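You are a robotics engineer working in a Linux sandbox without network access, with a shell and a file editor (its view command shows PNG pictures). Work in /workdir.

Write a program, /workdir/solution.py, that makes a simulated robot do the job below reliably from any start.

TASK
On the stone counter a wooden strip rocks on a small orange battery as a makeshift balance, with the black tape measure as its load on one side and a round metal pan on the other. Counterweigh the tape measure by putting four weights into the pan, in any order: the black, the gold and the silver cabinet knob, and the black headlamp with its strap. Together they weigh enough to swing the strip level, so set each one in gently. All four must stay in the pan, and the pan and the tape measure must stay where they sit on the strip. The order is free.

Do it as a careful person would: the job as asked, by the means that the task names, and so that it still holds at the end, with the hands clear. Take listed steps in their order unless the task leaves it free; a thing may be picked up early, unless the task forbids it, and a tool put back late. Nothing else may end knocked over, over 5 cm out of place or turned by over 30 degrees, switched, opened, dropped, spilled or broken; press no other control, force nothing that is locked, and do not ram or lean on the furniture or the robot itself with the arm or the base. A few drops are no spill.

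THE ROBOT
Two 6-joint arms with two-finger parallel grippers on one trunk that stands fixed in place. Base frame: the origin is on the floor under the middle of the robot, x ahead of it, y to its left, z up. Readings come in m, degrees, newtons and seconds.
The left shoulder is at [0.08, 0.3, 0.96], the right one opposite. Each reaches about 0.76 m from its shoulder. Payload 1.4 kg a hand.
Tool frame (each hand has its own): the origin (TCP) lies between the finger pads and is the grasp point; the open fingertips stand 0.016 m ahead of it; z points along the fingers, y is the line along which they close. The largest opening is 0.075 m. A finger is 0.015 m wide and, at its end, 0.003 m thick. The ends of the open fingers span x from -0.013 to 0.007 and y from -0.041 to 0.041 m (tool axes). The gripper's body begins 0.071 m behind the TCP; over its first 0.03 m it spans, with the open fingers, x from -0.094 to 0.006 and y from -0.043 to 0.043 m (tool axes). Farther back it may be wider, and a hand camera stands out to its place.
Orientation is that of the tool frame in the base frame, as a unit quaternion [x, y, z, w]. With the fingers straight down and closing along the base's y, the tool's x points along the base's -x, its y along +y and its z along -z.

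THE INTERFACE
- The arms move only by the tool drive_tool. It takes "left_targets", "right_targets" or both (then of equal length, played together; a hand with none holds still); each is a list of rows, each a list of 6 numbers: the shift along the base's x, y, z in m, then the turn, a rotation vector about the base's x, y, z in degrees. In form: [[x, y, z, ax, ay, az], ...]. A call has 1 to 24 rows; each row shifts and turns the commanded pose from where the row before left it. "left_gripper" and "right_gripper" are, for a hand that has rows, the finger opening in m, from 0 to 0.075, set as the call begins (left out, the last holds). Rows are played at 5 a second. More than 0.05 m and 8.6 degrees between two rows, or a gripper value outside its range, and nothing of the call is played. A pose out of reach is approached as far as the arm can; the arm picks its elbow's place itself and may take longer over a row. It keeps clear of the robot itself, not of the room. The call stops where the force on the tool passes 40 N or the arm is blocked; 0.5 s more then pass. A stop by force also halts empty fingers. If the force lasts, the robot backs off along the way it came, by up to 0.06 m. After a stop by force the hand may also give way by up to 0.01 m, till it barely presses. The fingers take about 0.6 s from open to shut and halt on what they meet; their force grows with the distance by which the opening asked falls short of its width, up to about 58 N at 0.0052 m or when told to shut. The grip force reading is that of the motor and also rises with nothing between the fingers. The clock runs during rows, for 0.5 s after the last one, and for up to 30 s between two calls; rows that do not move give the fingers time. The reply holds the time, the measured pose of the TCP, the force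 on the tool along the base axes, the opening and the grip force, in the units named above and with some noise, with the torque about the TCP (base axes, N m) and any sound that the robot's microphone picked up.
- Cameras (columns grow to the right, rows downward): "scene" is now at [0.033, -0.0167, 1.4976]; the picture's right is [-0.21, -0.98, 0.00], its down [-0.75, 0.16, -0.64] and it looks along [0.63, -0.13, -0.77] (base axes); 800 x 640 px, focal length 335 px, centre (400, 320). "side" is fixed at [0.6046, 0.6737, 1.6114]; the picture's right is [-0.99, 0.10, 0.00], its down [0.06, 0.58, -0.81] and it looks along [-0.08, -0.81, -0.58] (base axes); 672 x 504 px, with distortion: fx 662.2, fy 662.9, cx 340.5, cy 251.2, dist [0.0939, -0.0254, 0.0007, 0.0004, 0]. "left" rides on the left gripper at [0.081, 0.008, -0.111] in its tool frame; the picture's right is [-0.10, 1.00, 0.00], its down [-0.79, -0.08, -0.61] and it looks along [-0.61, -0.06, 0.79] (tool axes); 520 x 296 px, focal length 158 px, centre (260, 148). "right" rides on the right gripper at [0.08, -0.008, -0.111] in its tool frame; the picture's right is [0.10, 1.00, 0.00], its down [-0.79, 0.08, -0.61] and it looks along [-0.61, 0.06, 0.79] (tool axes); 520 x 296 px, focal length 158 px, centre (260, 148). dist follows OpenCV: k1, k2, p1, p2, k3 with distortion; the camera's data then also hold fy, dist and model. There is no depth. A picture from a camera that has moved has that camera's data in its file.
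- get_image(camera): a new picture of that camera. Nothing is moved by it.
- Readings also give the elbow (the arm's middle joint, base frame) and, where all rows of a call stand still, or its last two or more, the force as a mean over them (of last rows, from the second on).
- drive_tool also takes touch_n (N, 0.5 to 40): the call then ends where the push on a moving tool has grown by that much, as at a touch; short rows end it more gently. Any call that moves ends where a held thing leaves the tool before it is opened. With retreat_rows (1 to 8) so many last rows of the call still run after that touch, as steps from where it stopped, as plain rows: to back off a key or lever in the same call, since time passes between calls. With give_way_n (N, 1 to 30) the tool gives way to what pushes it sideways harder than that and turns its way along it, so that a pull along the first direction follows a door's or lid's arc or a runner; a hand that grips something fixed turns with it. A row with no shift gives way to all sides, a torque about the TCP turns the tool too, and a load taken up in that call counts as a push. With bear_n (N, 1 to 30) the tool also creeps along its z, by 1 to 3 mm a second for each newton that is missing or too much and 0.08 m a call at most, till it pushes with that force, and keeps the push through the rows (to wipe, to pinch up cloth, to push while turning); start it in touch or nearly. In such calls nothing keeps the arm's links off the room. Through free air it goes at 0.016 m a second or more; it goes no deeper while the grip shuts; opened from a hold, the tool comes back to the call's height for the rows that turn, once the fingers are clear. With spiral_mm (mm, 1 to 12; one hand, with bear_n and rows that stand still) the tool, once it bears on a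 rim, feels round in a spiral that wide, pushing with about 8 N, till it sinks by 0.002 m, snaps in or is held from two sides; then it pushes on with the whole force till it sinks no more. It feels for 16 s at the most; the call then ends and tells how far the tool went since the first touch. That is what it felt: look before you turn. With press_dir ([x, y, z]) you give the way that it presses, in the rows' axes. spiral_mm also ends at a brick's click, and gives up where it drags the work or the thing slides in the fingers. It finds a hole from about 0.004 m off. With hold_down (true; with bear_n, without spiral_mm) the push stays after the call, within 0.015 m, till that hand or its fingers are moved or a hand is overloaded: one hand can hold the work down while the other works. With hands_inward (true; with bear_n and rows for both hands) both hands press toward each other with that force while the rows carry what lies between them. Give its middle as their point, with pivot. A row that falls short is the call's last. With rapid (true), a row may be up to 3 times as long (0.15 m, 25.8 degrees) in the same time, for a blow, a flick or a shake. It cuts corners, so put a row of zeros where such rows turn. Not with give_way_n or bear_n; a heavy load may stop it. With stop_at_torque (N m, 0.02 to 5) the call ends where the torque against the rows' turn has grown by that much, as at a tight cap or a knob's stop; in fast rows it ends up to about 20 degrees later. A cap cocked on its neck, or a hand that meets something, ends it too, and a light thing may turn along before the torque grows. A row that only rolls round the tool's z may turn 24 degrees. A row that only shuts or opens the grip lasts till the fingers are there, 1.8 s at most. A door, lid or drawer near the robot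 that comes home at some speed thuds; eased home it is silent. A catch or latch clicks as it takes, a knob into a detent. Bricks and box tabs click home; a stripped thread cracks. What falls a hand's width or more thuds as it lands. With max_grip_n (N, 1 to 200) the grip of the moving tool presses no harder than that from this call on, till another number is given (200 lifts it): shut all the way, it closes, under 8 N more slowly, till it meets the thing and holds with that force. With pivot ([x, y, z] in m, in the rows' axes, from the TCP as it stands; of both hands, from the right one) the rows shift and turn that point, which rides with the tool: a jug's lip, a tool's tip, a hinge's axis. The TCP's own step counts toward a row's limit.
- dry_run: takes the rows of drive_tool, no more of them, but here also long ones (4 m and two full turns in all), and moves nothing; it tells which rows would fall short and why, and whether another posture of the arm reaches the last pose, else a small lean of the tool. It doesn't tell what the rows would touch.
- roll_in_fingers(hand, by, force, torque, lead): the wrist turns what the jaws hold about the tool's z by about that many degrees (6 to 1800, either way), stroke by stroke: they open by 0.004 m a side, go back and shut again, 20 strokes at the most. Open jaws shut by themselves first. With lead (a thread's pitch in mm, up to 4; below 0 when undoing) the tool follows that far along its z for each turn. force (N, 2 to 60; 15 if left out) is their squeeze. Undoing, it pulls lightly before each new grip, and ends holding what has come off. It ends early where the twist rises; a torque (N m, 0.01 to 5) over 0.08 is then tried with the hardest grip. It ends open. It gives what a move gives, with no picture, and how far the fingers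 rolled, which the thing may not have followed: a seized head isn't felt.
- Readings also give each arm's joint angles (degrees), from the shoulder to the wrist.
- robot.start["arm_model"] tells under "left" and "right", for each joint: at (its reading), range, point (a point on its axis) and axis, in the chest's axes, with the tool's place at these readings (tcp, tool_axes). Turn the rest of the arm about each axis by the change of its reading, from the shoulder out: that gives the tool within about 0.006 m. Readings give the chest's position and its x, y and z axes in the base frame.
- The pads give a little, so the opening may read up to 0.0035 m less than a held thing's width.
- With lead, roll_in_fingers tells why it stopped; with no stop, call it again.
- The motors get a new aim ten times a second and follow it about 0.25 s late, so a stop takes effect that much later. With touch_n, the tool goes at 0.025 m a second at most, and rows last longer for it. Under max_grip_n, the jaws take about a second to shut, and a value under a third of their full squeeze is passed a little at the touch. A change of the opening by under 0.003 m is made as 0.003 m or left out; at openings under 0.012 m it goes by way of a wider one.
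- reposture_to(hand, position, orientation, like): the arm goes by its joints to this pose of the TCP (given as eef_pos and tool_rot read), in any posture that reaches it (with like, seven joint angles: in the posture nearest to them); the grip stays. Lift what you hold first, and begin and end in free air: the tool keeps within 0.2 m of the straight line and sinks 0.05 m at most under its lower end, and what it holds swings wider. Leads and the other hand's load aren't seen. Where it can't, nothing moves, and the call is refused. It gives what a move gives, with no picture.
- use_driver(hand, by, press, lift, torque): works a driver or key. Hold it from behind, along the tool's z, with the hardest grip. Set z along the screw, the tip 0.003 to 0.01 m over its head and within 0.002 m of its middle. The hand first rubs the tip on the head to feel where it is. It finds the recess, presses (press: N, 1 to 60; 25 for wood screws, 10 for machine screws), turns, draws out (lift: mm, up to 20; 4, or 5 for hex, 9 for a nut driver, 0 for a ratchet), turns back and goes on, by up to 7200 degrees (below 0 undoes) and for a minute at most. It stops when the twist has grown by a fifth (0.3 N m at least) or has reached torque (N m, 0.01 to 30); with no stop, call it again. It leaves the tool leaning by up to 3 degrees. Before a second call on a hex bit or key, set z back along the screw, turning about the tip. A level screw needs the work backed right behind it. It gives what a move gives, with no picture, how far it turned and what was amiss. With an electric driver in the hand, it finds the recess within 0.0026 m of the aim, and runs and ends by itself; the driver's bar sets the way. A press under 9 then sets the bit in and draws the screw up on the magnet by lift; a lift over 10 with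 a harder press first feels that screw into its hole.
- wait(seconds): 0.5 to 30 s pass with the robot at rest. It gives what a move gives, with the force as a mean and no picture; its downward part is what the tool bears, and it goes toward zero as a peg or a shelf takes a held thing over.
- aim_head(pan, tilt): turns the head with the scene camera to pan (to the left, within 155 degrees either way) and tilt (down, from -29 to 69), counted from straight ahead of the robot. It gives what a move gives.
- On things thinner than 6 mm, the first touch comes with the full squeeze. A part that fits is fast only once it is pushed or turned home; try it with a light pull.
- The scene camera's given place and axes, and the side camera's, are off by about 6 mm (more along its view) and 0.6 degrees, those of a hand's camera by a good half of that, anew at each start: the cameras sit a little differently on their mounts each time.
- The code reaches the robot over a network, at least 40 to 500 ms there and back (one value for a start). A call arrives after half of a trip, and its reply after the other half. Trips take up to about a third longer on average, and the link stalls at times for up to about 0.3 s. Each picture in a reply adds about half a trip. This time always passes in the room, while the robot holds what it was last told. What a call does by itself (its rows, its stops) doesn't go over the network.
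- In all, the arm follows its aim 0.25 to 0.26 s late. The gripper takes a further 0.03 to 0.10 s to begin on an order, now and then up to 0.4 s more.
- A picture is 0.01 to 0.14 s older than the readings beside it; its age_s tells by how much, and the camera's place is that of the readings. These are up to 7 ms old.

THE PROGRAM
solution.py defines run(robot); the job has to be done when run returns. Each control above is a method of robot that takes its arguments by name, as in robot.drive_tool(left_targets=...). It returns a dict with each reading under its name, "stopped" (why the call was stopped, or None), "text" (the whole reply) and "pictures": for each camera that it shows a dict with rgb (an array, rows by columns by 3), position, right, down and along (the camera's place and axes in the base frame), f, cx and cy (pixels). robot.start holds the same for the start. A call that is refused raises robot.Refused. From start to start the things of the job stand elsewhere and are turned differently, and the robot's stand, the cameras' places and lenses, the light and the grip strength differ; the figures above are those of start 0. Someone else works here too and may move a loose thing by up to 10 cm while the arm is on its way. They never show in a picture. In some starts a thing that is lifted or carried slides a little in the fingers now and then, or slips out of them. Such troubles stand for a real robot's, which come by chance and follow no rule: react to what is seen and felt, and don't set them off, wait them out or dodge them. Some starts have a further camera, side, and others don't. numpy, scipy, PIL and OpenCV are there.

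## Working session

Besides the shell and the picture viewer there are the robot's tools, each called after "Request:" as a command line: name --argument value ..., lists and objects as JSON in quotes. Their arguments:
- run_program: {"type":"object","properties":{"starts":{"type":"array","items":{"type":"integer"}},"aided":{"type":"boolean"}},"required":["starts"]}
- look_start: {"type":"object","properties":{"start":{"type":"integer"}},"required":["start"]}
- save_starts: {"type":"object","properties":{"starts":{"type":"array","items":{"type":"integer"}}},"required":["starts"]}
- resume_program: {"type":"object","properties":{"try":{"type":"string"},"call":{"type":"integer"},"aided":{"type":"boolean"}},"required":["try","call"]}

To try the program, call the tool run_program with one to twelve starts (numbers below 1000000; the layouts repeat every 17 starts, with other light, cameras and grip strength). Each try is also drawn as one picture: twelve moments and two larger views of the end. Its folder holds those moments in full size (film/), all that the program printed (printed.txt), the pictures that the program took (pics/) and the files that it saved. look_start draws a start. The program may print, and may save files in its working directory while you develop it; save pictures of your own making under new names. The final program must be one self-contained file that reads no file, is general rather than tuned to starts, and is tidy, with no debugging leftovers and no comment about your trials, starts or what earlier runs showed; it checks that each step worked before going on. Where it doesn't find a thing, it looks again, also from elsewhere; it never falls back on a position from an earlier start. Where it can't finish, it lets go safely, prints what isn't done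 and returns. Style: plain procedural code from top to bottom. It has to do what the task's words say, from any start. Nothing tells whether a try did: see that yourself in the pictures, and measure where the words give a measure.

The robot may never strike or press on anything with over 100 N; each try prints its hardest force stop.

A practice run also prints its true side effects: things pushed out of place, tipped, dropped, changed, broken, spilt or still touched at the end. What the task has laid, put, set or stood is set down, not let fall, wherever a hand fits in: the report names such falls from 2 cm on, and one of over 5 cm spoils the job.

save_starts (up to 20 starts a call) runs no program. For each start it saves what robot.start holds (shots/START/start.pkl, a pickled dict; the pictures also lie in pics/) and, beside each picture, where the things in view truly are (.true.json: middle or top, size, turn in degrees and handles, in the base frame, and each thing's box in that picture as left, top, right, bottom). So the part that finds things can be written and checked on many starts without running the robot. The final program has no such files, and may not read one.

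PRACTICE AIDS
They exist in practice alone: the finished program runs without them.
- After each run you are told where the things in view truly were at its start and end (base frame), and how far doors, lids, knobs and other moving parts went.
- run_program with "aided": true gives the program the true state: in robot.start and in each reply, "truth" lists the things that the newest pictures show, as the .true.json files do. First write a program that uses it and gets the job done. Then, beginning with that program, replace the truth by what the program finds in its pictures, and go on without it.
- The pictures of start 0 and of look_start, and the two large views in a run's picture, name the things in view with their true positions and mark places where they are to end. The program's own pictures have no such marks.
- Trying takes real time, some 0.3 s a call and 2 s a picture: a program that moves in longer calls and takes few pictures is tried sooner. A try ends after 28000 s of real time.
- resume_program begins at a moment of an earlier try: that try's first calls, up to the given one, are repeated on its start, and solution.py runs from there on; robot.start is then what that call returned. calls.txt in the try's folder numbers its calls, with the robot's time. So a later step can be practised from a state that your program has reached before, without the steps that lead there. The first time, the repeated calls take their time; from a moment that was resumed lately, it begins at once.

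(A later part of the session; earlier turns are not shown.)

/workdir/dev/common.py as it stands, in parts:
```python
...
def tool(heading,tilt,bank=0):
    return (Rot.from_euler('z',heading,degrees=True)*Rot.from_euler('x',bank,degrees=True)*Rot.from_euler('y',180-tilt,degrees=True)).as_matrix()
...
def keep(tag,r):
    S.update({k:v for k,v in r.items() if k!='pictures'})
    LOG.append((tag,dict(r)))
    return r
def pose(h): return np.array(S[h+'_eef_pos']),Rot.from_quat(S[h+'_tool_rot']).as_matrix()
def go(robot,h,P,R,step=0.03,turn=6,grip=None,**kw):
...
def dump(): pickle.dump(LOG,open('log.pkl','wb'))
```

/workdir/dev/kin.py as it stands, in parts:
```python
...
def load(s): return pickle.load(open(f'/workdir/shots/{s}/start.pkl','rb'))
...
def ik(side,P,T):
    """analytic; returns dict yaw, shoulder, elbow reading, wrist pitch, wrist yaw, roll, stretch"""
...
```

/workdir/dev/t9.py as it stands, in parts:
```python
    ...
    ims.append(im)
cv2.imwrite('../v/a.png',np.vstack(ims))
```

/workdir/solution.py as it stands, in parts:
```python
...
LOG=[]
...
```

View /workdir/v/a.png

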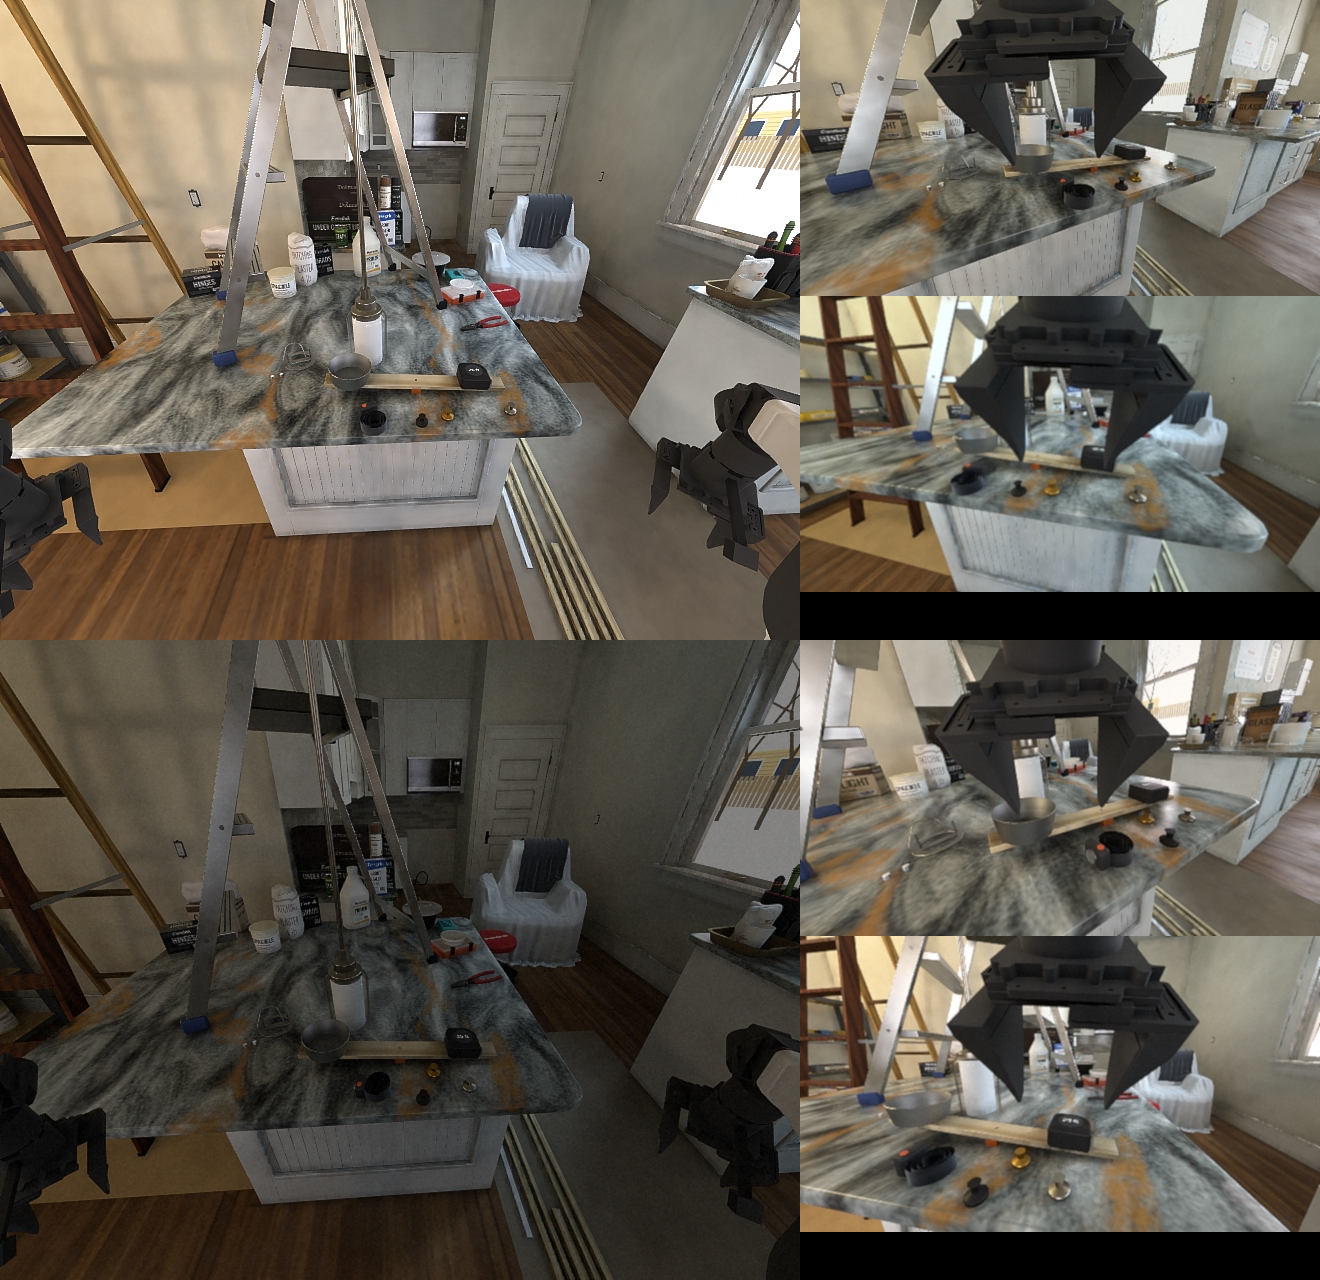

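```bash
cd /workdir; head -c 1500 runs/002_start0/calls.txt; echo; cat runs/002_start0/solution.py | sed -n '/^def run/,$p'; cat runs/002_start0/printed.txt | cut -c1-170 | head -40
```

```text
1 1.6 s drive_tool
2 2.4 s drive_tool
3 3.2 s drive_tool
4 4.8 s drive_tool
5 4.9 s get_image
6 7.8 s drive_tool
7 8.6 s drive_tool
8 8.7 s get_image
9 8.8 s get_image
10 10.1 s drive_tool
11 10.9 s drive_tool
12 11.0 s get_image
13 11.1 s get_image
14 11.9 s drive_tool
15 12.8 s drive_tool
16 12.8 s get_image
17 13.0 s get_image
18 14.6 s drive_tool
19 15.5 s drive_tool
20 15.6 s get_image
21 15.7 s get_image
22 17.0 s drive_tool
23 17.8 s drive_tool
24 17.8 s get_image
25 18.0 s get_image
26 19.0 s drive_tool
27 20.0 s drive_tool
28 20.1 s get_image
29 20.3 s get_image
30 22.6 s drive_tool
31 23.4 s drive_tool
32 23.4 s get_image
33 23.6 s get_image
34 24.8 s drive_tool
35 25.6 s drive_tool
36 25.7 s get_image
37 25.8 s get_image
38 28.6 s drive_tool
39 29.4 s drive_tool
40 29.5 s get_image
41 29.6 s get_image
42 29.8 s get_image
43 31.1 s drive_tool
44 32.8 s wait
45 32.8 s get_image
46 33.0 s get_image
47 33.9 s drive_tool
48 35.5 s wait
49 35.6 s get_image
50 35.7 s get_image
51 37.7 s drive_tool
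52 38.6 s drive_tool
53 38.7 s get_image
54 38.9 s get_image
55 40.1 s drive_tool
56 40.9 s drive_tool
57 41.0 s get_image
58 41.1 s get_image
59 43.0 s drive_tool
60 43.8 s drive_tool
61 43.9 s get_image
62 44.0 s get_image
63 45.3 s drive_tool
64 46.1 s drive_tool
65 46.2 s get_image
66 46.3 s get_image
67 47.7 s drive_tool
68 48.5 s drive_tool
69 48.6 s get_image
70 48.8 s get_image

def run(robot):
    keep('start',robot.start)
    try:
        h='left'
        r=go(robot,h,[0.39,0.3,1.06],tool(0,0));print(r['text'])
        go(robot,h,[0.39,0.3,1.06],tool(0,0))
        go(robot,h,[0.39,0.3,1.06],tool(0,0))
        go(robot,'right',[0.39,-0.3,1.06],tool(0,0))
        r=snap(robot,'left');print(r['text'],r.keys())
        for P,hd,t in [([0.53,0.07,1.06],-25,40),([0.56,0.05,1.0],-25,40),([0.575,0.045,0.975],-25,42),([0.62,0.12,1.08],-17,55),([0.68,0.11,1.06],-17,65),([0.70,0.1,1.04],-17,65),([0.55,-0.05,1.06],-35,55),([0.575,-0.075,0.98],-35,55),([0.5,0.2,1.1],0,40)]:
            go(robot,h,P,tool(hd,t));go(robot,h,P,tool(hd,t))
            snap(robot,'left');snap(robot,'side')
        snap(robot,'scene')
        go(robot,h,[0.5,0.2,1.1],tool(0,40),grip=0.03);robot.wait(seconds=1);snap(robot,'left');snap(robot,'side')
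        go(robot,h,[0.5,0.2,1.1],tool(0,40),grip=0.0);robot.wait(seconds=1);snap(robot,'left');snap(robot,'side')
        h='right'
        for P,hd,t in [([0.55,-0.3,1.06],0,40),([0.59,-0.31,0.98],0,40),([0.55,-0.16,1.06],15,40),([0.585,-0.155,0.975],15,40),([0.55,-0.16,1.06],15,40)]:
            go(robot,h,P,tool(hd,t));go(robot,h,P,tool(hd,t))
            snap(robot,'right');snap(robot,'side')
    finally: dump()
left t 1.6 err mm [  1.5   1.1 -53.6] deg [-0.5  0.6 -0. ] F [-0.2, 0.1, -0.6] w 0.075 stop None []
t: 1.6
left_eef_pos: [0.3915, 0.3011, 1.0064]
left_tool_rot: [0.0, 1.0, -0.004, -0.005]
left_ft_force: [-0.2, 0.1, -0.6]
left_moment: [-0.04, -0.05, 0.0]
left_gripper_width: 0.075
left_grip_force: 0.1
left_joint angles: [-0.4, 24.6, 0.0, 68.6, 87.4, 89.6, -0.3]
left_elbow: [0.19, 0.301, 1.1999]
left hand out of reach, approached as far as the arm can: row 5 (row 5: joint 4 at its end (1 is at the shoulder); short by 0.019 m and 0.0 degrees)
right_eef_pos: [0.398, -0.3017, 0.8845]
right_tool_rot: [-0.001, 1.0, 0.0, 0.003]
right_ft_force: [0.1, 0.1, 0.1]
right_moment: [-0.02, 0.02, -0.05]
right_gripper_width: 0.075
right_grip_force: 0.0
right_joint angles: [-0.2, 26.8, 0.0, 93.2, 59.7, 90.0, -0.4]
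right_elbow: [0.199, -0.301, 1.1959]
left joints allow a turn about the tool's z of: [120.0, -120.0]
chest position: [0.0001, 0.0, 0.9599]
chest axes: [[1.0, 0.0, 0.0], [0.0, 1.0, 0.0], [0.0, 0.0, 1.0]]
head pan, tilt: [-11.9, 50.0]
left t 2.4 err mm [  1.1   1.  -52. ] deg [-0.5  0.5 -0. ] F [0.3, 0.0, -2.3] w 0.075 stop None []
left t 3.2 err mm [  0.7   0.9 -50.6] deg [-0.5  0.3 -0. ] F [-3.8, 0.3, -3.1] w 0.075 stop None []
right t 4.8 err mm [  4.9  -2.3 -51.4] deg [-0.  -0.6  0.1] F [-3.1, -0.1, -2.2] w 0.075 stop None []
taken dict_keys(['stopped', 'text', 'taken', 'truth', 'pictures'])
left t 7.8 err mm [-2.5  1.2  7.6] deg [-0.6 -0.9  0.4] F [2.5, 0.5, 1.7] w 0.075 stop None []
left t 8.6 err mm [ 0.5 -0.2 -0.1] deg [-0.1 -0.1  0.1] F [-5.4, 2.2, -3.7] w 0.075 stop None []
left t 10.1 err mm [0.5 1.3 3.6] deg [-0.2 -0.5 -0.1] F [-2.5, 0.6, 0.9] w 0.075 stop None []
left t 10.9 err mm [ 0.4 -0.5 -3.7] deg [ 0.2  0.2 -0.1] F [-4.7, 2.6, -1.3] w 0.075 stop None []
left t 11.9 err mm [-0.2 -0.2  4.5] deg [ 0.  -0.3  0. ] F [-6.8, 3.1, -0.6] w 0.075 stop None []
left t 12.8 err mm [-0.6 -2.1  1.1] deg [ 0.  -0.3 -0.1] F [5.6, -2.4, 3.1] w 0.075 stop None []
left t 14.6 err mm [  1.8  -1.3 -20.3] deg [0.6 2.1 0. ] F [-3.6, 1.2, -4.5] w 0.075 stop None []
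left t 15.5 err mm [-0.5 -0.3  0.3] deg [-0.1 -0.   0.1] F [-6.4, 1.5, -5.9] w 0.075 stop None []
left t 17.0 err mm [-4.   0.5 12.4] deg [-0.2 -0.8  0. ] F [-5.3, 0.5, -0.3] w 0.075 stop None []
left t 17.8 err mm [0.4 0.2 3. ] deg [-0.2 -0.5  0. ] F [-11.0, 3.3, -3.3] w 0.075 stop None []
left t 19.0 err mm [ 1.8  1.2 -1.7] deg [-0.1 -0.2 -0.1] F [-10.4, 3.2, -2.7] w 0.075 stop None []
left t 20.0 err mm [ 0.7  0.5 -1. ] deg [-0.   0.  -0.1] F [-13.2, 5.0, -3.8] w 0.075 stop None []
left t 22.6 err mm [ 3.8 -1.9 -9.3] deg [ 0.7  0.5 -0. ] F [-2.0, 0.3, -2.6] w 0.075 stop None []
```

```bash
cd /workdir; cat dev/common.py | sed "s/^    print(h,'t'.*$//" > solution.py; cat >> solution.py <<'E'
def run(robot):
    keep('start',robot.start)
    try:
        h='left'
        p,R=pose(h);go(robot,h,[p[0]-.03,p[1],0.97],tool(0,0))
        for P,hd,t in (([0.52,0.2,1.09],-14,42),([0.70,0.2,1.09],-9,68)):
            go(robot,h,P,tool(hd,t));go(robot,h,P,tool(hd,t));keep('mark',S)
            for ax in (2,0,1):
                for sg,n in ((-1,7),(1,10),(-1,3)):
                    for i in range(n):
                        row=[0.]*6;row[ax]=sg*.004
                        keep(('step',row),robot.drive_tool(left_targets=[row]))
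                    keep(('step',[0.]*6),robot.drive_tool(left_targets=[[0.]*6]*2))
    finally: dump()
E
```

```text
(no output)
```

Request:
run_program --starts '[3]' --aided true

```text
start 3: the program ran to its end; ended at 129 s after 143 calls; force stops 0; side effects: none; picture: runs/004_start3/film.png
truly, at the start (base frame, m): cabinet knob middle [0.48, -0.076, 0.928], turned -66.0 degrees; drain pan middle [0.61, 0.15, 0.98], turned -90.0 degrees; cabinet knob middle [0.551, -0.11, 0.928], turned 71.0 degrees; cabinet knob middle [0.506, -0.186, 0.928], turned 134.0 degrees; headlamp middle [0.513, 0.033, 0.933], turned -179.0 degrees; tape measure middle [0.61, -0.19, 0.953], turned -90.0 degrees; cap nut middle [0.672, 0.387, 0.919], turned -90.0 degrees; cap nut middle [0.681, 0.364, 0.919], turned -90.0 degrees; lamp bracket middle [0.751, 0.326, 0.935], turned -70.0 degrees; nine volt battery middle [0.61, -0.03, 0.923], turned 0.0 degrees; marked trim strip middle [0.61, -0.031, 0.939], turned -90.0 degrees
truly, at the end (base frame, m): cabinet knob middle [0.48, -0.076, 0.928], turned -66.0 degrees; drain pan middle [0.61, 0.15, 0.98], turned -90.0 degrees; cabinet knob middle [0.551, -0.11, 0.928], turned 71.0 degrees; cabinet knob middle [0.506, -0.186, 0.928], turned 134.0 degrees; headlamp middle [0.513, 0.033, 0.933], turned -179.0 degrees; tape measure middle [0.61, -0.19, 0.953], turned -90.0 degrees; lamp bracket middle [0.751, 0.326, 0.935], turned -70.0 degrees; pendant lamp middle [0.75, 0.106, 1.662], turned -90.0 degrees; cap nut middle [0.681, 0.364, 0.919], turned -90.0 degrees; cap nut middle [0.672, 0.387, 0.919], turned -90.0 degrees; marked trim strip middle [0.61, -0.031, 0.939], turned -90.0 degrees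; nine volt battery middle [0.61, -0.03, 0.923], turned 0.0 degrees
```

```bash
cd /workdir/dev; cat > t11.py <<'E'
from kin import *
L=pickle.load(open('../runs/004_start3/log.pkl','rb'))
for t,r in L:
    if t=='mark': p0=np.array(r['left_eef_pos']);c=np.zeros(3);q0=np.array(r['left_joint angles']);print('mark',p0,q0);k=0
    elif t[0]=='step':
        c+=t[1][:3];k+=1
        if k<70: print(np.round(c*1e3).astype(int),np.round((np.array(r['left_eef_pos'])-p0)*1e3,1),np.round(np.array(r['left_joint angles'])-q0,1)[[0,1,3,4,5,6]])
E
python3 t11.py
```

```text
mark [0.5209 0.1987 1.0927] [12.  19.   0.  64.  54.4 88.4 -1.7]
[ 0  0 -4] [ 1.  -0.5 -5.2] [ 0.   0.1  1.  -0.8  0.1  0. ]
[ 0  0 -8] [  2.   -0.6 -11.4] [ 0.   0.   2.3 -1.8  0.1  0. ]
[  0   0 -12] [  2.1  -1.3 -18.1] [ 0.1  0.   3.8 -2.9  0.1  0.1]
[  0   0 -16] [  2.7  -1.9 -23.3] [ 0.2  0.   4.9 -3.8  0.1  0.1]
[  0   0 -20] [  3.1  -2.2 -29.1] [ 0.2 -0.1  6.4 -5.   0.1  0.1]
[  0   0 -24] [  2.9  -2.  -33.2] [ 0.2 -0.4  7.6 -5.9  0.1  0.1]
[  0   0 -28] [  3.2  -2.4 -36.7] [ 0.2 -0.6  8.7 -7.   0.1  0.1]
[  0   0 -28] [  3.2  -2.4 -36.9] [ 0.2 -0.5  8.7 -7.   0.1  0.1]
[  0   0 -24] [  2.9  -2.4 -37. ] [ 0.2 -0.5  8.7 -6.8  0.1  0.1]
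[  0   0 -20] [  3.4  -2.5 -28.9] [ 0.2 -0.5  7.1 -5.8  0.1  0.1]
[  0   0 -16] [  3.3  -2.2 -22.6] [ 0.2 -0.5  5.7 -4.8  0.1  0. ]
[  0   0 -12] [  2.9  -2.3 -16. ] [ 0.2 -0.4  4.3 -3.7  0.1  0. ]
[ 0  0 -8] [ 2.4 -2.3 -9.5] [ 0.2 -0.4  2.9 -2.7  0.1  0. ]
[ 0  0 -4] [ 2.2 -2.4 -6.8] [ 0.2 -0.2  1.9 -1.9  0.1  0. ]
[0 0 0] [ 2.3 -2.5 -2. ] [ 0.3  0.3  0.1 -0.6  0.1  0. ]
[0 0 4] [ 2.6 -3.1  1.7] [ 0.3  0.8 -1.6  0.6  0.1  0. ]
[0 0 8] [ 2.  -2.9  6.1] [ 0.3  1.2 -3.1  1.8  0.1  0. ]
[ 0  0 12] [ 2.  -3.1 10.6] [ 0.3  1.8 -5.1  3.2  0.1  0. ]
[ 0  0 12] [ 2.1 -3.  10.7] [ 0.3  1.8 -5.1  3.2  0.1  0. ]
[0 0 8] [ 1.6 -2.8  6.2] [ 0.3  1.7 -4.1  2.8  0.1  0. ]
[0 0 4] [ 2.2 -2.7 -2.1] [ 0.3  1.7 -2.4  1.8  0.1  0. ]
[0 0 0] [ 3.  -3.1 -7.9] [ 0.3  1.5 -0.9  0.5  0.1  0. ]
[0 0 0] [ 3.1 -2.6 -8.3] [ 0.2  1.6 -0.9  0.5  0.1  0. ]
[-4  0  0] [ 0.  -2.8 -9.1] [0.4 0.8 0.3 0.2 0.1 0. ]
[-8  0  0] [-4.2 -2.3 -8.9] [ 0.4 -0.4  1.9 -0.2  0.1  0. ]
[-12   0   0] [-8.3 -2.4 -8.4] [ 0.5 -1.3  3.1 -0.5  0.2  0.1]
[-16   0   0] [-12.4  -2.5  -8.7] [ 0.7 -2.4  4.6 -0.9  0.3  0.1]
[-20   0   0] [-16.1  -2.5  -8.2] [ 0.8 -3.2  5.5 -1.   0.4  0.2]
[-24   0   0] [-20.7  -2.8  -8.6] [ 1.  -4.4  7.2 -1.6  0.5  0.3]
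[-28   0   0] [-23.6  -2.6  -9. ] [ 1.1 -5.1  8.1 -1.7  0.6  0.4]
[-28   0   0] [-23.7  -2.6  -9.1] [ 1.1 -5.1  8.1 -1.7  0.6  0.4]
[-24   0   0] [-23.4  -2.6  -9.2] [ 1.1 -5.   8.  -1.7  0.6  0.4]
[-20   0   0] [-18.3  -2.6  -2.9] [ 0.9 -4.5  6.4 -1.7  0.5  0.3]
[-16   0   0] [-14.5  -2.9  -2.5] [ 0.9 -3.7  5.4 -1.7  0.5  0.3]
[-12   0   0] [-10.6  -3.4  -2.6] [ 0.8 -2.8  4.4 -1.6  0.5  0.3]
[-8  0  0] [-6.7 -3.3 -1.2] [ 0.7 -1.8  2.8 -1.1  0.5  0.3]
[-4  0  0] [-2.4 -3.8 -2.1] [ 0.7 -0.8  1.6 -1.   0.5  0.3]
[0 0 0] [ 1.9 -3.6 -3.2] [ 0.5  0.2  0.5 -0.8  0.5  0.2]
[4 0 0] [ 6.2 -3.6 -3.1] [ 0.4  1.3 -1.2 -0.3  0.4  0.1]
[8 0 0] [ 9.4 -4.  -2.6] [ 0.3  2.3 -2.6  0.2  0.4  0. ]
[12  0  0] [13.9 -4.1 -1.9] [ 0.2  3.5 -4.4  0.7  0.3 -0.1]
[12  0  0] [13.9 -4.1 -1.9] [ 0.2  3.5 -4.4  0.7  0.3 -0.1]
[8 0 0] [12.  -3.9 -6.4] [ 0.3  3.4 -3.6  0.7  0.3 -0.1]
[4 0 0] [  7.7  -3.8 -10.2] [ 0.3  2.8 -2.2  0.7  0.3  0. ]
[0 0 0] [ 4.9 -3.3 -8.5] [ 0.4  2.  -1.4  0.6  0.3  0. ]
[0 0 0] [ 4.9 -3.3 -8.6] [ 0.4  2.  -1.3  0.6  0.3  0. ]
[ 0 -4  0] [ 3.9 -5.8 -8.4] [ 0.7  1.9 -1.3  0.5  0.4  0.1]
[ 0 -8  0] [  2.9 -10.4  -8.6] [ 1.3  1.9 -1.3  0.5  0.8  0.6]
[  0 -12   0] [  2.4 -13.3  -8.2] [ 1.8  1.9 -1.3  0.5  1.   0.8]
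[  0 -16   0] [  1.9 -17.9  -6.4] [ 2.4  1.9 -1.6  0.5  1.4  1.3]
[  0 -20   0] [  1.9 -22.2  -3.3] [ 3.   1.9 -2.1  0.5  1.8  1.7]
[  0 -24   0] [  1.6 -25.7  -2.6] [ 3.5  2.  -2.3  0.5  2.2  2.1]
[  0 -28   0] [  1.8 -30.3  -1.6] [ 4.1  2.2 -2.8  0.5  2.6  2.6]
[  0 -28   0] [  1.8 -30.4  -1.6] [ 4.1  2.2 -2.8  0.5  2.6  2.6]
[  0 -24   0] [  2.3 -27.9  -1.4] [ 3.8  2.2 -2.8  0.5  2.5  2.5]
[  0 -20   0] [  3.4 -25.3  -1.6] [ 3.4  2.2 -2.8  0.5  2.4  2.3]
[  0 -16   0] [  4.2 -20.3  -2.9] [ 2.8  2.2 -2.6  0.5  2.   1.9]
[  0 -12   0] [  3.9 -16.8  -6.4] [ 2.3  2.2 -2.   0.5  1.7  1.5]
[ 0 -8  0] [  4.2 -12.5  -8. ] [ 1.7  2.2 -1.7  0.5  1.2  1. ]
[ 0 -4  0] [ 4.5 -8.7 -8.7] [ 1.1  2.1 -1.5  0.5  0.9  0.6]
[0 0 0] [ 4.8 -4.5 -8.2] [ 0.5  2.  -1.4  0.5  0.5  0.2]
[0 4 0] [ 3.7  0.1 -9.5] [-0.1  1.6 -0.6  0.3  0.1 -0.3]
[0 8 0] [ 3.4  3.6 -9.1] [-0.6  1.3 -0.4  0.4 -0.2 -0.6]
[ 0 12  0] [ 2.9  8.1 -9.1] [-1.2  1.   0.1  0.3 -0.6 -1.1]
[ 0 12  0] [ 2.9  8.1 -9.2] [-1.2  1.   0.1  0.3 -0.6 -1.1]
[0 8 0] [ 2.8  6.2 -9.4] [-0.9  1.   0.1  0.3 -0.6 -1. ]
[0 4 0] [ 2.2  2.1 -9.2] [-0.4  1.   0.1  0.2 -0.4 -0.7]
[0 0 0] [ 1.2 -1.9 -8.9] [ 0.2  1.   0.   0.2 -0.1 -0.4]
[0 0 0] [ 1.2 -1.9 -8.7] [ 0.2  1.   0.   0.2 -0.1 -0.4]
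mark [0.701  0.2001 1.0946] [ 8.9 42.2  0.  46.2 22.7 90.2  0.1]
[ 0  0 -4] [ 0.6 -0.5 -0.9] [ 0.1  0.   0.4 -0.5  0.1  0. ]
[ 0  0 -8] [  1.   -1.6 -13.2] [ 0.2  0.   2.5 -1.7  0.2  0. ]
[  0   0 -12] [  1.9   0.2 -18.6] [ 0.   0.   3.7 -2.7  0.2  0. ]
[  0   0 -16] [  2.1  -1.  -24.1] [ 0.1  0.   4.8 -3.6  0.2  0. ]
[  0   0 -20] [  2.3  -0.7 -31.3] [ 0.1 -0.1  6.2 -4.7  0.2  0. ]
[  0   0 -24] [  3.1  -0.2 -34.9] [ 0.  -0.1  7.1 -5.5  0.2  0. ]
[  0   0 -28] [  2.8  -0.7 -42.6] [ 0.1 -0.1  8.6 -6.7  0.2  0. ]
[  0   0 -28] [  2.8  -0.7 -42.7] [ 0.1 -0.1  8.6 -6.7  0.2  0. ]
[  0   0 -24] [  2.7  -0.6 -40.4] [ 0.1 -0.1  8.2 -6.4  0.2  0. ]
[  0   0 -20] [  3.6  -0.5 -32.2] [ 0.1 -0.1  6.7 -5.5  0.2  0. ]
[  0   0 -16] [  3.2  -0.6 -27. ] [ 0.1 -0.1  5.7 -4.7  0.2  0. ]
[  0   0 -12] [  2.7  -0.2 -18.7] [ 0.1 -0.1  4.2 -3.5  0.2  0. ]
[ 0  0 -8] [  2.3  -0.7 -12.6] [ 0.1  0.   2.8 -2.5  0.3  0. ]
[ 0  0 -4] [ 1.5 -0.1 -8. ] [ 0.   0.   1.6 -1.3  0.2  0. ]
[0 0 0] [ 0.7  0.  -0.5] [ 0.   0.   0.2 -0.3  0.2  0. ]
[0 0 4] [ 1.2 -0.6  3.6] [ 0.1  0.7 -2.   1.2  0.3  0. ]
[0 0 8] [ 1.7 -0.3  8.1] [ 0.1  1.5 -4.4  2.8  0.3  0. ]
[ 0  0 12] [ 2.1 -0.2 11.9] [ 0.   2.3 -6.9  4.5  0.3  0. ]
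[ 0  0 12] [ 2.1 -0.2 12.1] [ 0.1  2.3 -6.9  4.5  0.3  0. ]
[0 0 8] [ 2.1 -0.6  4.6] [ 0.1  2.3 -5.6  4.   0.3  0. ]
[0 0 4] [ 2.9  0.1 -7.4] [ 0.   2.3 -3.5  2.7  0.2  0. ]
[0 0 0] [  3.6  -0.2 -15.3] [ 0.   2.1 -1.7  1.4  0.3  0. ]
[0 0 0] [  3.6  -0.2 -15.2] [ 0.   2.1 -1.6  1.4  0.3  0. ]
[-4  0  0] [ -0.3   0.  -16.1] [0.1 0.5 1.3 0.1 0.3 0. ]
[-8  0  0] [ -3.8   0.3 -15.6] [ 0.1 -0.8  3.4 -0.8  0.3  0. ]
[-12   0   0] [ -8.    1.9 -14.6] [ 0.  -2.3  5.9 -1.8  0.3  0. ]
[-16   0   0] [-12.5   0.9 -14.9] [ 0.2 -3.6  8.2 -2.7  0.5  0. ]
[-20   0   0] [-16.9   2.1 -16.1] [ 0.2 -5.1 10.7 -3.7  0.5  0. ]
[-24   0   0] [-20.6   2.4 -14.5] [ 0.2 -6.3 12.6 -4.5  0.6  0. ]
[-28   0   0] [-23.9   2.6 -14.9] [ 0.3 -7.3 14.1 -5.   0.7  0. ]
[-28   0   0] [-24.3   2.6 -15.1] [ 0.3 -7.3 14.2 -5.   0.6  0. ]
[-24   0   0] [-22.9   2.3  -9. ] [ 0.3 -7.3 13.3 -4.9  0.6  0. ]
[-20   0   0] [-19.2   1.7   1.2] [ 0.3 -6.8 11.2 -4.7  0.7  0. ]
[-16   0   0] [-14.4   2.6  -1.5] [ 0.1 -5.2  9.  -3.7  0.6  0. ]
[-12   0   0] [-10.4   0.9  -0.6] [ 0.2 -3.8  6.5 -2.7  0.6  0. ]
[-8  0  0] [-6.2  0.9  0.2] [ 0.2 -2.4  4.1 -1.8  0.6  0. ]
[-4  0  0] [-3.   0.8  0. ] [ 0.1 -1.3  2.3 -1.1  0.6  0. ]
[0 0 0] [ 1.1  0.4 -0.4] [ 0.1  0.3 -0.3  0.   0.6  0. ]
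[4 0 0] [5.1 0.6 0.4] [ 0.   1.8 -3.2  1.3  0.6  0. ]
[8 0 0] [9.3 0.  0.2] [ 0.   3.8 -6.6  2.8  0.6  0. ]
[12  0  0] [13.2 -0.5  0.8] [  0.    5.8 -10.3   4.5   0.6   0. ]
[12  0  0] [13.2 -0.5  0.9] [  0.    5.8 -10.3   4.5   0.6   0. ]
[8 0 0] [12.1 -0.5 -6.1] [ 0.   4.9 -7.5  3.   0.6  0.1]
[4 0 0] [  8.2   0.  -13.5] [ 0.   3.7 -4.6  2.4  0.6  0.1]
[0 0 0] [  4.2   0.7 -15.5] [ 0.   2.3 -1.9  1.5  0.6  0.1]
[0 0 0] [  4.1   0.  -16.3] [ 0.1  2.3 -1.8  1.4  0.6  0.1]
[ 0 -4  0] [  3.7  -1.8 -16.1] [ 0.3  2.3 -1.7  1.4  0.8  0.1]
[ 0 -8  0] [  3.4  -4.4 -15.9] [ 0.6  2.3 -1.8  1.4  1.2  0.2]
[  0 -12   0] [  3.5  -5.5 -14.6] [ 0.9  2.3 -2.   1.4  1.9  0.3]
[  0 -16   0] [ 3.8 -7.8 -7.2] [ 1.2  2.3 -2.9  1.5  2.3  0.4]
[  0 -20   0] [  3.1 -10.2  -5.4] [ 1.5  2.3 -3.4  1.9  2.8  0.5]
[  0 -24   0] [  2.  -13.7  -0.7] [ 2.   2.3 -4.3  2.5  3.3  0.6]
[  0 -28   0] [  1.5 -15.6   1.9] [ 2.3  2.5 -5.1  3.   3.9  0.7]
[  0 -28   0] [  1.5 -15.7   2.1] [ 2.3  2.5 -5.1  3.   3.9  0.7]
[  0 -24   0] [  1.5 -15.4   2.3] [ 2.3  2.5 -5.1  3.   3.9  0.7]
[  0 -20   0] [  1.7 -14.2   1.1] [ 2.1  2.5 -5.   3.   3.6  0.7]
[  0 -16   0] [  2.  -10.8  -5.5] [ 1.7  2.4 -3.9  2.7  3.1  0.6]
[  0 -12   0] [ 2.6 -8.4 -6.8] [ 1.3  2.4 -3.6  2.5  2.6  0.6]
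[ 0 -8  0] [  2.8  -5.6 -11.2] [ 0.9  2.3 -2.7  2.   2.   0.6]
[ 0 -4  0] [  3.2  -3.2 -13.6] [ 0.6  2.2 -2.1  1.7  1.4  0.5]
[0 0 0] [  3.5  -1.1 -15.6] [ 0.2  2.2 -1.7  1.5  0.8  0.5]
[0 4 0] [  3.9   2.6 -15.9] [-0.2  2.1 -1.3  1.2  0.4  0.3]
[0 8 0] [  3.8   6.2 -15.6] [-0.6  1.8 -0.9  1.   0.   0.2]
[ 0 12  0] [  3.4  10.8 -15.9] [-1.1  1.4 -0.3  0.8 -0.4  0. ]
[ 0 12  0] [  3.4  10.9 -15.8] [-1.1  1.4 -0.3  0.8 -0.4  0. ]
[0 8 0] [  3.6   9.4 -16.1] [-1.   1.4 -0.2  0.7 -0.4  0. ]
[0 4 0] [  3.2   7.8 -15.6] [-0.8  1.4 -0.2  0.6 -0.3  0. ]
[0 0 0] [  2.9   2.6 -11.7] [-0.2  1.4 -0.7  0.7  0.1  0. ]
[0 0 0] [  2.9   2.5 -11.6] [-0.2  1.4 -0.7  0.6  0.1  0. ]
```

```bash
cd /workdir/dev; cat > t12.py <<'E'
from kin import *
import matplotlib;matplotlib.use('Agg');import matplotlib.pyplot as plt
L=pickle.load(open('../runs/004_start3/log.pkl','rb'))
def po(r): return np.array(r['left_eef_pos']),Rot.from_quat(r['left_tool_rot']).as_matrix()
def Q(P,R): k=ik('left',P,R);return np.array([k[n] for n in ('yaw','sh','el','wp','wy','roll')])
P,R=po(L[0][1]);prev=L[0][1]
goals=[([P[0]-.03,P[1],.97],tool(0,0))]+[([0.52,0.2,1.09],tool(-14,42))]*2+[([0.70,0.2,1.09],tool(-9,68))]*2
E=[];M=[];J=[]
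for t,r in L[1:]:
    if t=='mark': continue
    if t=='go':
        g=goals.pop(0);p,rr=po(prev);P=P+g[0]-p;R=g[1]@rr.T@R
    else: P=P+t[1][:3]
    prev=r;E.append(Q(P,R)-Q(*po(r)));M.append(Q(P,R));J.append(np.array(r['left_joint angles'])[[0,1,3,4,5,6]]*[-1,1,1,1,1,1]-Q(*po(r)))
E,M,J=np.array(E),np.array(M),np.array(J);print(J.mean(0).round(2),J.std(0).round(2))
f,a=plt.subplots(6,1,figsize=(12,11))
for i in range(6): a[i].plot(E[:,i],'.-');a[i].grid();b=a[i].twinx();b.plot(np.clip(np.r_[0,np.diff(M[:,i])],-2,2),'r',lw=.5)
plt.tight_layout();plt.savefig('../v/a.png',dpi=80)
E
python3 t12.py
```

```text
Traceback (most recent call last):
  File "/workdir/dev/t12.py", line 2, in <module>
    import matplotlib;matplotlib.use('Agg');import matplotlib.pyplot as plt
    ^^^^^^^^^^^^^^^^^
ModuleNotFoundError: No module named 'matplotlib'
```

View /workdir/v/a.png

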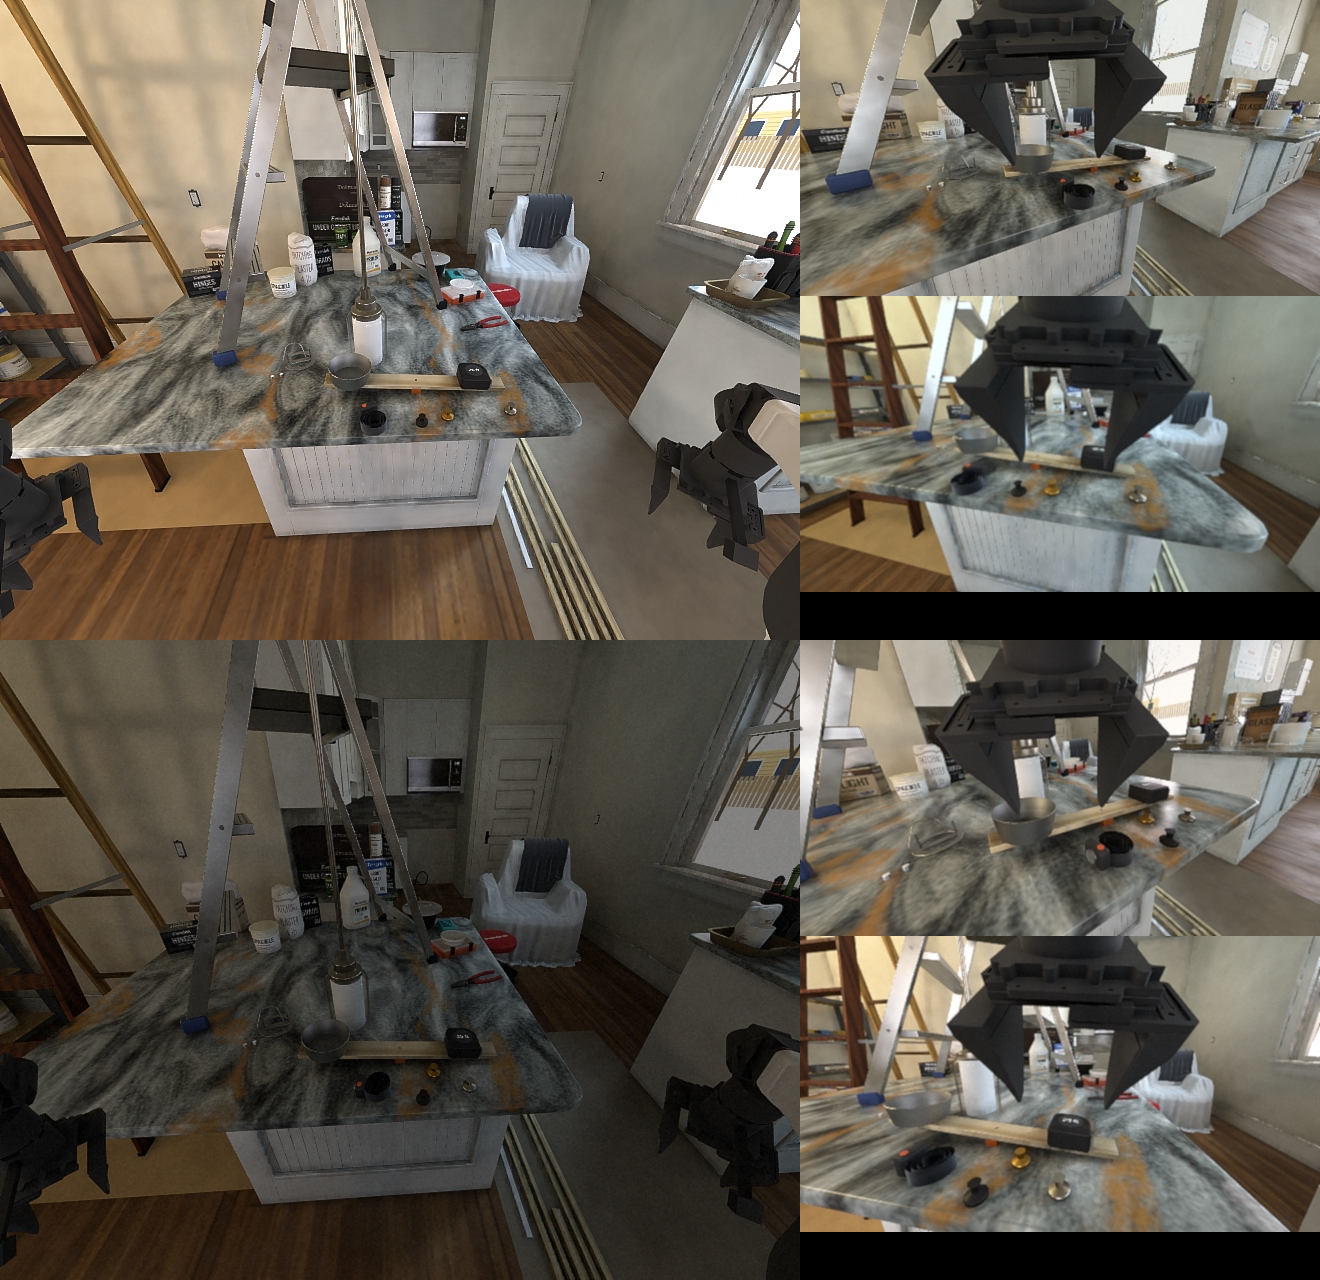

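```bash
cd /workdir/dev; cat > plot.py <<'E'
import numpy as np,cv2
def plot(series,path='/workdir/v/a.png',w=1000,h=130):
    ims=[]
    for name,ys in series:
        im=np.full((h,w,3),255,np.uint8);lo=min(np.min(y) for y in ys);hi=max(np.max(y) for y in ys)+1e-9
        Y=lambda v:(h-8-(np.asarray(v)-lo)/(hi-lo)*(h-16))
        if lo<0<hi: cv2.line(im,(0,int(Y(0))),(w,int(Y(0))),(200,200,200))
        for y,col in zip(ys,[(200,0,0),(0,0,220),(0,150,0)]):
            cv2.polylines(im,[np.c_[np.linspace(50,w-5,len(y)),Y(y)].astype(np.int32)],False,col,1,cv2.LINE_AA)
        for t,y in ((f'{hi:.2f}',12),(name,h//2),(f'{lo:.2f}',h-4)): cv2.putText(im,t,(2,y),0,.4,(0,0,0))
        im[-1]=0;ims.append(im)
    cv2.imwrite(path,np.vstack(ims))
E
sed -i 's/^import matplotlib.*/from plot import plot/; /^f,a=/,$d' t12.py; cat >> t12.py <<'E'
plot([(n,[E[:,i],np.clip(np.r_[0,np.diff(M[:,i])],-.5,.5)]) for i,n in enumerate(('yaw','sh','el','wp','wy','roll'))])
E
python3 t12.py
```

```text
[ 1.00e-02 -5.00e-02  3.00e-02  2.00e-02  9.00e+01 -1.18e+00] [0.03 0.08 0.15 0.13 0.07 1.98]
```

View /workdir/v/a.png

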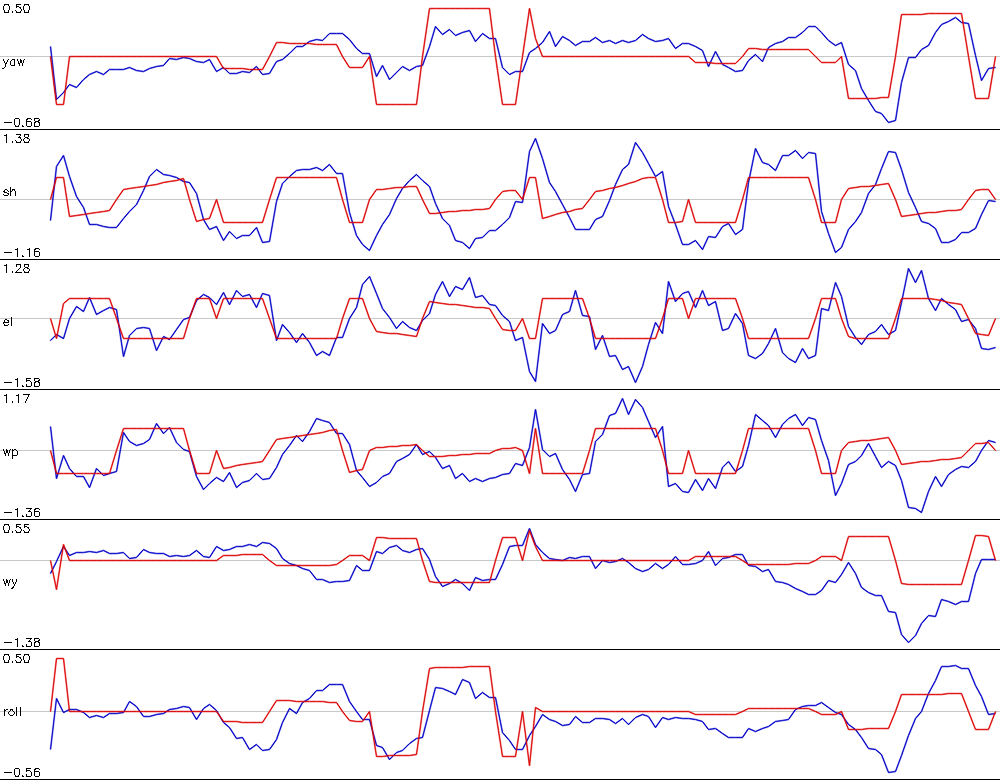

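```bash
cd /workdir; cat > dev/arm.py <<'E'
import numpy as np,pickle
from scipy.spatial.transform import Rotation as Rot
SIDE={'left':1,'right':-1}
PLAY=np.array([.17,.65,.45,.45,.2,.15])
STATE={};LAG={h:np.zeros(6) for h in SIDE};LOG=[]
def frame(p=(0,0,0),R=np.eye(3)):
    T=np.eye(4);T[:3,:3]=R;T[:3,3]=p;return T
def turn(deg,axis='z'): return Rot.from_euler(axis,deg,degrees=True).as_matrix()
def tool(p,heading,tilt): return frame(p,turn(heading)@turn(180-tilt,'y'))
def nudge(T,v): return frame(T[:3,3]+v[:3],Rot.from_rotvec(v[3:]).as_matrix()@T[:3,:3])
def gap(A,B): return np.r_[A[:3,3]-B[:3,3],Rot.from_matrix(A[:3,:3]@B[:3,:3].T).as_rotvec()]
def reading(hand): return frame(STATE[hand+'_eef_pos'],Rot.from_quat(STATE[hand+'_tool_rot']).as_matrix())
def joints(hand,T):
    x,_,z,p=T[:3].T
    d=p-.044*x-.1662*z-[.06,.3*SIDE[hand],.96]
    yaw=np.arctan2(d[1],d[0]);out,across,_=turn(np.degrees(yaw)).T
    pitch=np.arctan2(-z[2],z@out);link=np.cos(pitch)*out-[0,0,np.sin(pitch)]
    d=d-.074*link-.02*out;stretch=np.linalg.norm(d);normal=np.cross(across,link)
    bend=np.arccos(np.clip((stretch**2-.264**2-.2522**2)/(2*.264*.2522),-1,1))
    rise=np.arctan2(d[2],d@out)+np.arctan2(.2522*np.sin(bend),.264+.2522*np.cos(bend))
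    return np.degrees([yaw,-rise,bend,pitch+rise-bend,np.arcsin(z@across),np.arctan2(x@np.cross(z,normal),x@normal)])+[0,90,13.8,-13.8,0,0]
def step(robot,hand,goal,speed=.03,use=1,**options):
    now=reading(hand);q=joints(hand,now);want=joints(hand,goal)-q;way=np.sign(want)
    slack=way*np.clip(PLAY*use-way*LAG[hand],0,8*abs(want))*(use>0)
    rates=np.array([joints(hand,nudge(goal,d))-q-want for d in np.eye(6)*1e-4]).T/1e-4
    aim=gap(nudge(goal,np.linalg.solve(rates,slack)),now);aim[3:]=np.degrees(aim[3:])
    n=int(max(np.linalg.norm(aim[:3])/speed,np.linalg.norm(aim[3:])/6))+1
    for i in range(0,n,24): STATE.update(robot.drive_tool(**{hand+'_targets':[(aim/n).tolist()]*min(24,n-i)},**options))
    LAG[hand]=np.clip(LAG[hand]+q+want+slack-joints(hand,reading(hand)),-1.6*PLAY,1.6*PLAY)
E
cat dev/arm.py > solution.py; cat >> solution.py <<'E'
def run(robot):
    STATE.update(robot.start);h='left';rng=np.random.default_rng(0)
    try:
        step(robot,h,tool(reading(h)[:3,3]*[1,1,0]+[-.03,0,.97],0,0))
        for P,hd,t in (([0.52,0.2,1.09],-14,42),([0.70,0.2,1.09],-9,68)):
            step(robot,h,tool(P,hd,t))
            for use in (0,1,1.3):
                rng=np.random.default_rng(0)
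                for k in range(8):
                    G=tool(np.array(P)+rng.normal(0,.005,3),hd,t)
                    for i in range(4):
                        step(robot,h,G,use=use);LOG.append((t,use,k,i,gap(reading(h),G),LAG[h].copy()))
    finally: pickle.dump(LOG,open('log.pkl','wb'))
E
```

```text
(no output)
```

Request:
run_program --starts '[21,39]' --aided true

```text
start 21: the program ran to its end; ended at 182 s after 195 calls; force stops 0; side effects: none; picture: runs/005_start21/film.png
truly, at the start (base frame, m): cabinet knob middle [0.531, -0.039, 0.928], turned 35.0 degrees; drain pan middle [0.61, 0.15, 0.98], turned -90.0 degrees; cabinet knob middle [0.519, -0.146, 0.928], turned -37.0 degrees; cabinet knob middle [0.541, -0.215, 0.928], turned -93.0 degrees; headlamp middle [0.507, 0.06, 0.933], turned -90.0 degrees; tape measure middle [0.61, -0.19, 0.953], turned -90.0 degrees; lamp bracket middle [0.751, 0.326, 0.935], turned -70.0 degrees; nine volt battery middle [0.61, -0.03, 0.923], turned 0.0 degrees; marked trim strip middle [0.61, -0.031, 0.939], turned -90.0 degrees
truly, at the end (base frame, m): cabinet knob middle [0.531, -0.039, 0.928], turned 35.0 degrees; drain pan middle [0.61, 0.15, 0.98], turned -90.0 degrees; cabinet knob middle [0.519, -0.146, 0.928], turned -37.0 degrees; cabinet knob middle [0.541, -0.215, 0.928], turned -93.0 degrees; headlamp middle [0.507, 0.06, 0.933], turned -90.0 degrees; tape measure middle [0.61, -0.19, 0.953], turned -90.0 degrees; pendant lamp middle [0.75, 0.106, 1.662], turned -90.0 degrees; lamp bracket middle [0.751, 0.326, 0.935], turned -70.0 degrees; marked trim strip middle [0.61, -0.031, 0.939], turned -90.0 degrees; nine volt battery middle [0.61, -0.03, 0.923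], turned 0.0 degrees

start 39: the program ran to its end; ended at 156 s after 195 calls; force stops 0; side effects: none; picture: runs/005_start39/film.png
truly, at the start (base frame, m): cabinet knob middle [0.583, -0.075, 0.928], turned 63.0 degrees; drain pan middle [0.66, 0.15, 0.98], turned -90.0 degrees; cabinet knob middle [0.542, -0.134, 0.928], turned -33.0 degrees; cabinet knob middle [0.568, -0.265, 0.928], turned 146.0 degrees; headlamp middle [0.54, 0.086, 0.933], turned -80.0 degrees; tape measure middle [0.66, -0.19, 0.953], turned -90.0 degrees; nine volt battery middle [0.66, -0.03, 0.923], turned 0.0 degrees; marked trim strip middle [0.66, -0.031, 0.939], turned -90.0 degrees; lamp bracket middle [0.801, 0.326, 0.935], turned -70.0 degrees
truly, at the end (base frame, m): cabinet knob middle [0.583, -0.075, 0.928], turned 63.0 degrees; drain pan middle [0.66, 0.15, 0.98], turned -90.0 degrees; cabinet knob middle [0.542, -0.134, 0.928], turned -33.0 degrees; cabinet knob middle [0.568, -0.265, 0.928], turned 146.0 degrees; headlamp middle [0.54, 0.086, 0.933], turned -80.0 degrees; tape measure middle [0.66, -0.19, 0.953], turned -90.0 degrees; pendant lamp middle [0.8, 0.106, 1.662], turned -90.0 degrees; lamp bracket middle [0.801, 0.326, 0.935], turned -70.0 degrees; marked trim strip middle [0.66, -0.031, 0.939], turned -90.0 degrees; nine volt battery middle [0.66, -0.03, 0.923], turned 0.0 degrees
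```

```bash
cd /workdir; python3 - <<'E'
import pickle,numpy as np,glob
for f in sorted(glob.glob('runs/005*/log.pkl')):
    L=pickle.load(open(f,'rb'));E=np.array([l[4] for l in L]).reshape(2,3,8,4,6);G=np.array([l[5] for l in L])
    print(f,'lag 80%',np.percentile(abs(G),80,axis=0).round(2))
    for a in range(2):
        for u in range(3):
            e=E[a,u];print(a,u,'z rms',np.round(np.sqrt((e[...,2]**2).mean(0))*1e3,1),'zmax',np.round(abs(e[...,2]).max(0)*1e3,1),'xy rms',np.round(np.sqrt((e[...,:2]**2).sum(-1).mean(0))*1e3,1))
E
```

```text
runs/005_start21/log.pkl lag 80% [0.23 0.96 0.72 0.61 0.32 0.24]
0 0 z rms [5.8 1.6 2.1 2.3] zmax [10.   2.7  4.4  3.6] xy rms [2.9 1.3 1.7 0.9]
0 1 z rms [2.7 2.5 2.2 2. ] zmax [4.2 4.1 4.3 5. ] xy rms [1.3 1.6 1.2 1.3]
0 2 z rms [2.6 2.4 1.9 2.3] zmax [4.4 5.1 4.1 4.5] xy rms [1.4 2.  1.7 1.5]
1 0 z rms [8.4 3.9 3.3 3. ] zmax [16.8  6.4  5.3  6.8] xy rms [3.5 1.7 1.2 1.2]
1 1 z rms [6.7 3.1 2.1 2.1] zmax [12.6  6.4  3.6  3.7] xy rms [1.7 1.2 1.4 1.1]
1 2 z rms [2.7 1.4 2.3 1.4] zmax [7.  2.8 3.5 2.4] xy rms [1.3 1.6 1.3 1.2]
runs/005_start39/log.pkl lag 80% [0.21 1.01 0.72 0.69 0.29 0.24]
0 0 z rms [6.8 2.2 2.3 2.5] zmax [12.3  4.5  4.2  5.1] xy rms [3.1 1.5 1.2 0.6]
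0 1 z rms [4.1 2.4 1.8 1.3] zmax [5.6 4.6 3.4 2.2] xy rms [1.8 1.1 1.4 0.9]
0 2 z rms [1.9 0.9 1.3 1.8] zmax [3.5 1.6 2.4 3.4] xy rms [1.5 1.5 1.3 1.4]
1 0 z rms [13.   4.3  3.2  4.4] zmax [24.5  7.2  7.   7.7] xy rms [3.1 1.6 1.2 1.1]
1 1 z rms [6.2 4.  4.  2.8] zmax [9.8 8.6 7.  5.6] xy rms [1.4 2.  1.6 1.4]
1 2 z rms [3.7 2.3 5.3 3.6] zmax [8.6 4.3 6.9 5. ] xy rms [1.2 1.9 2.1 1.5]
```

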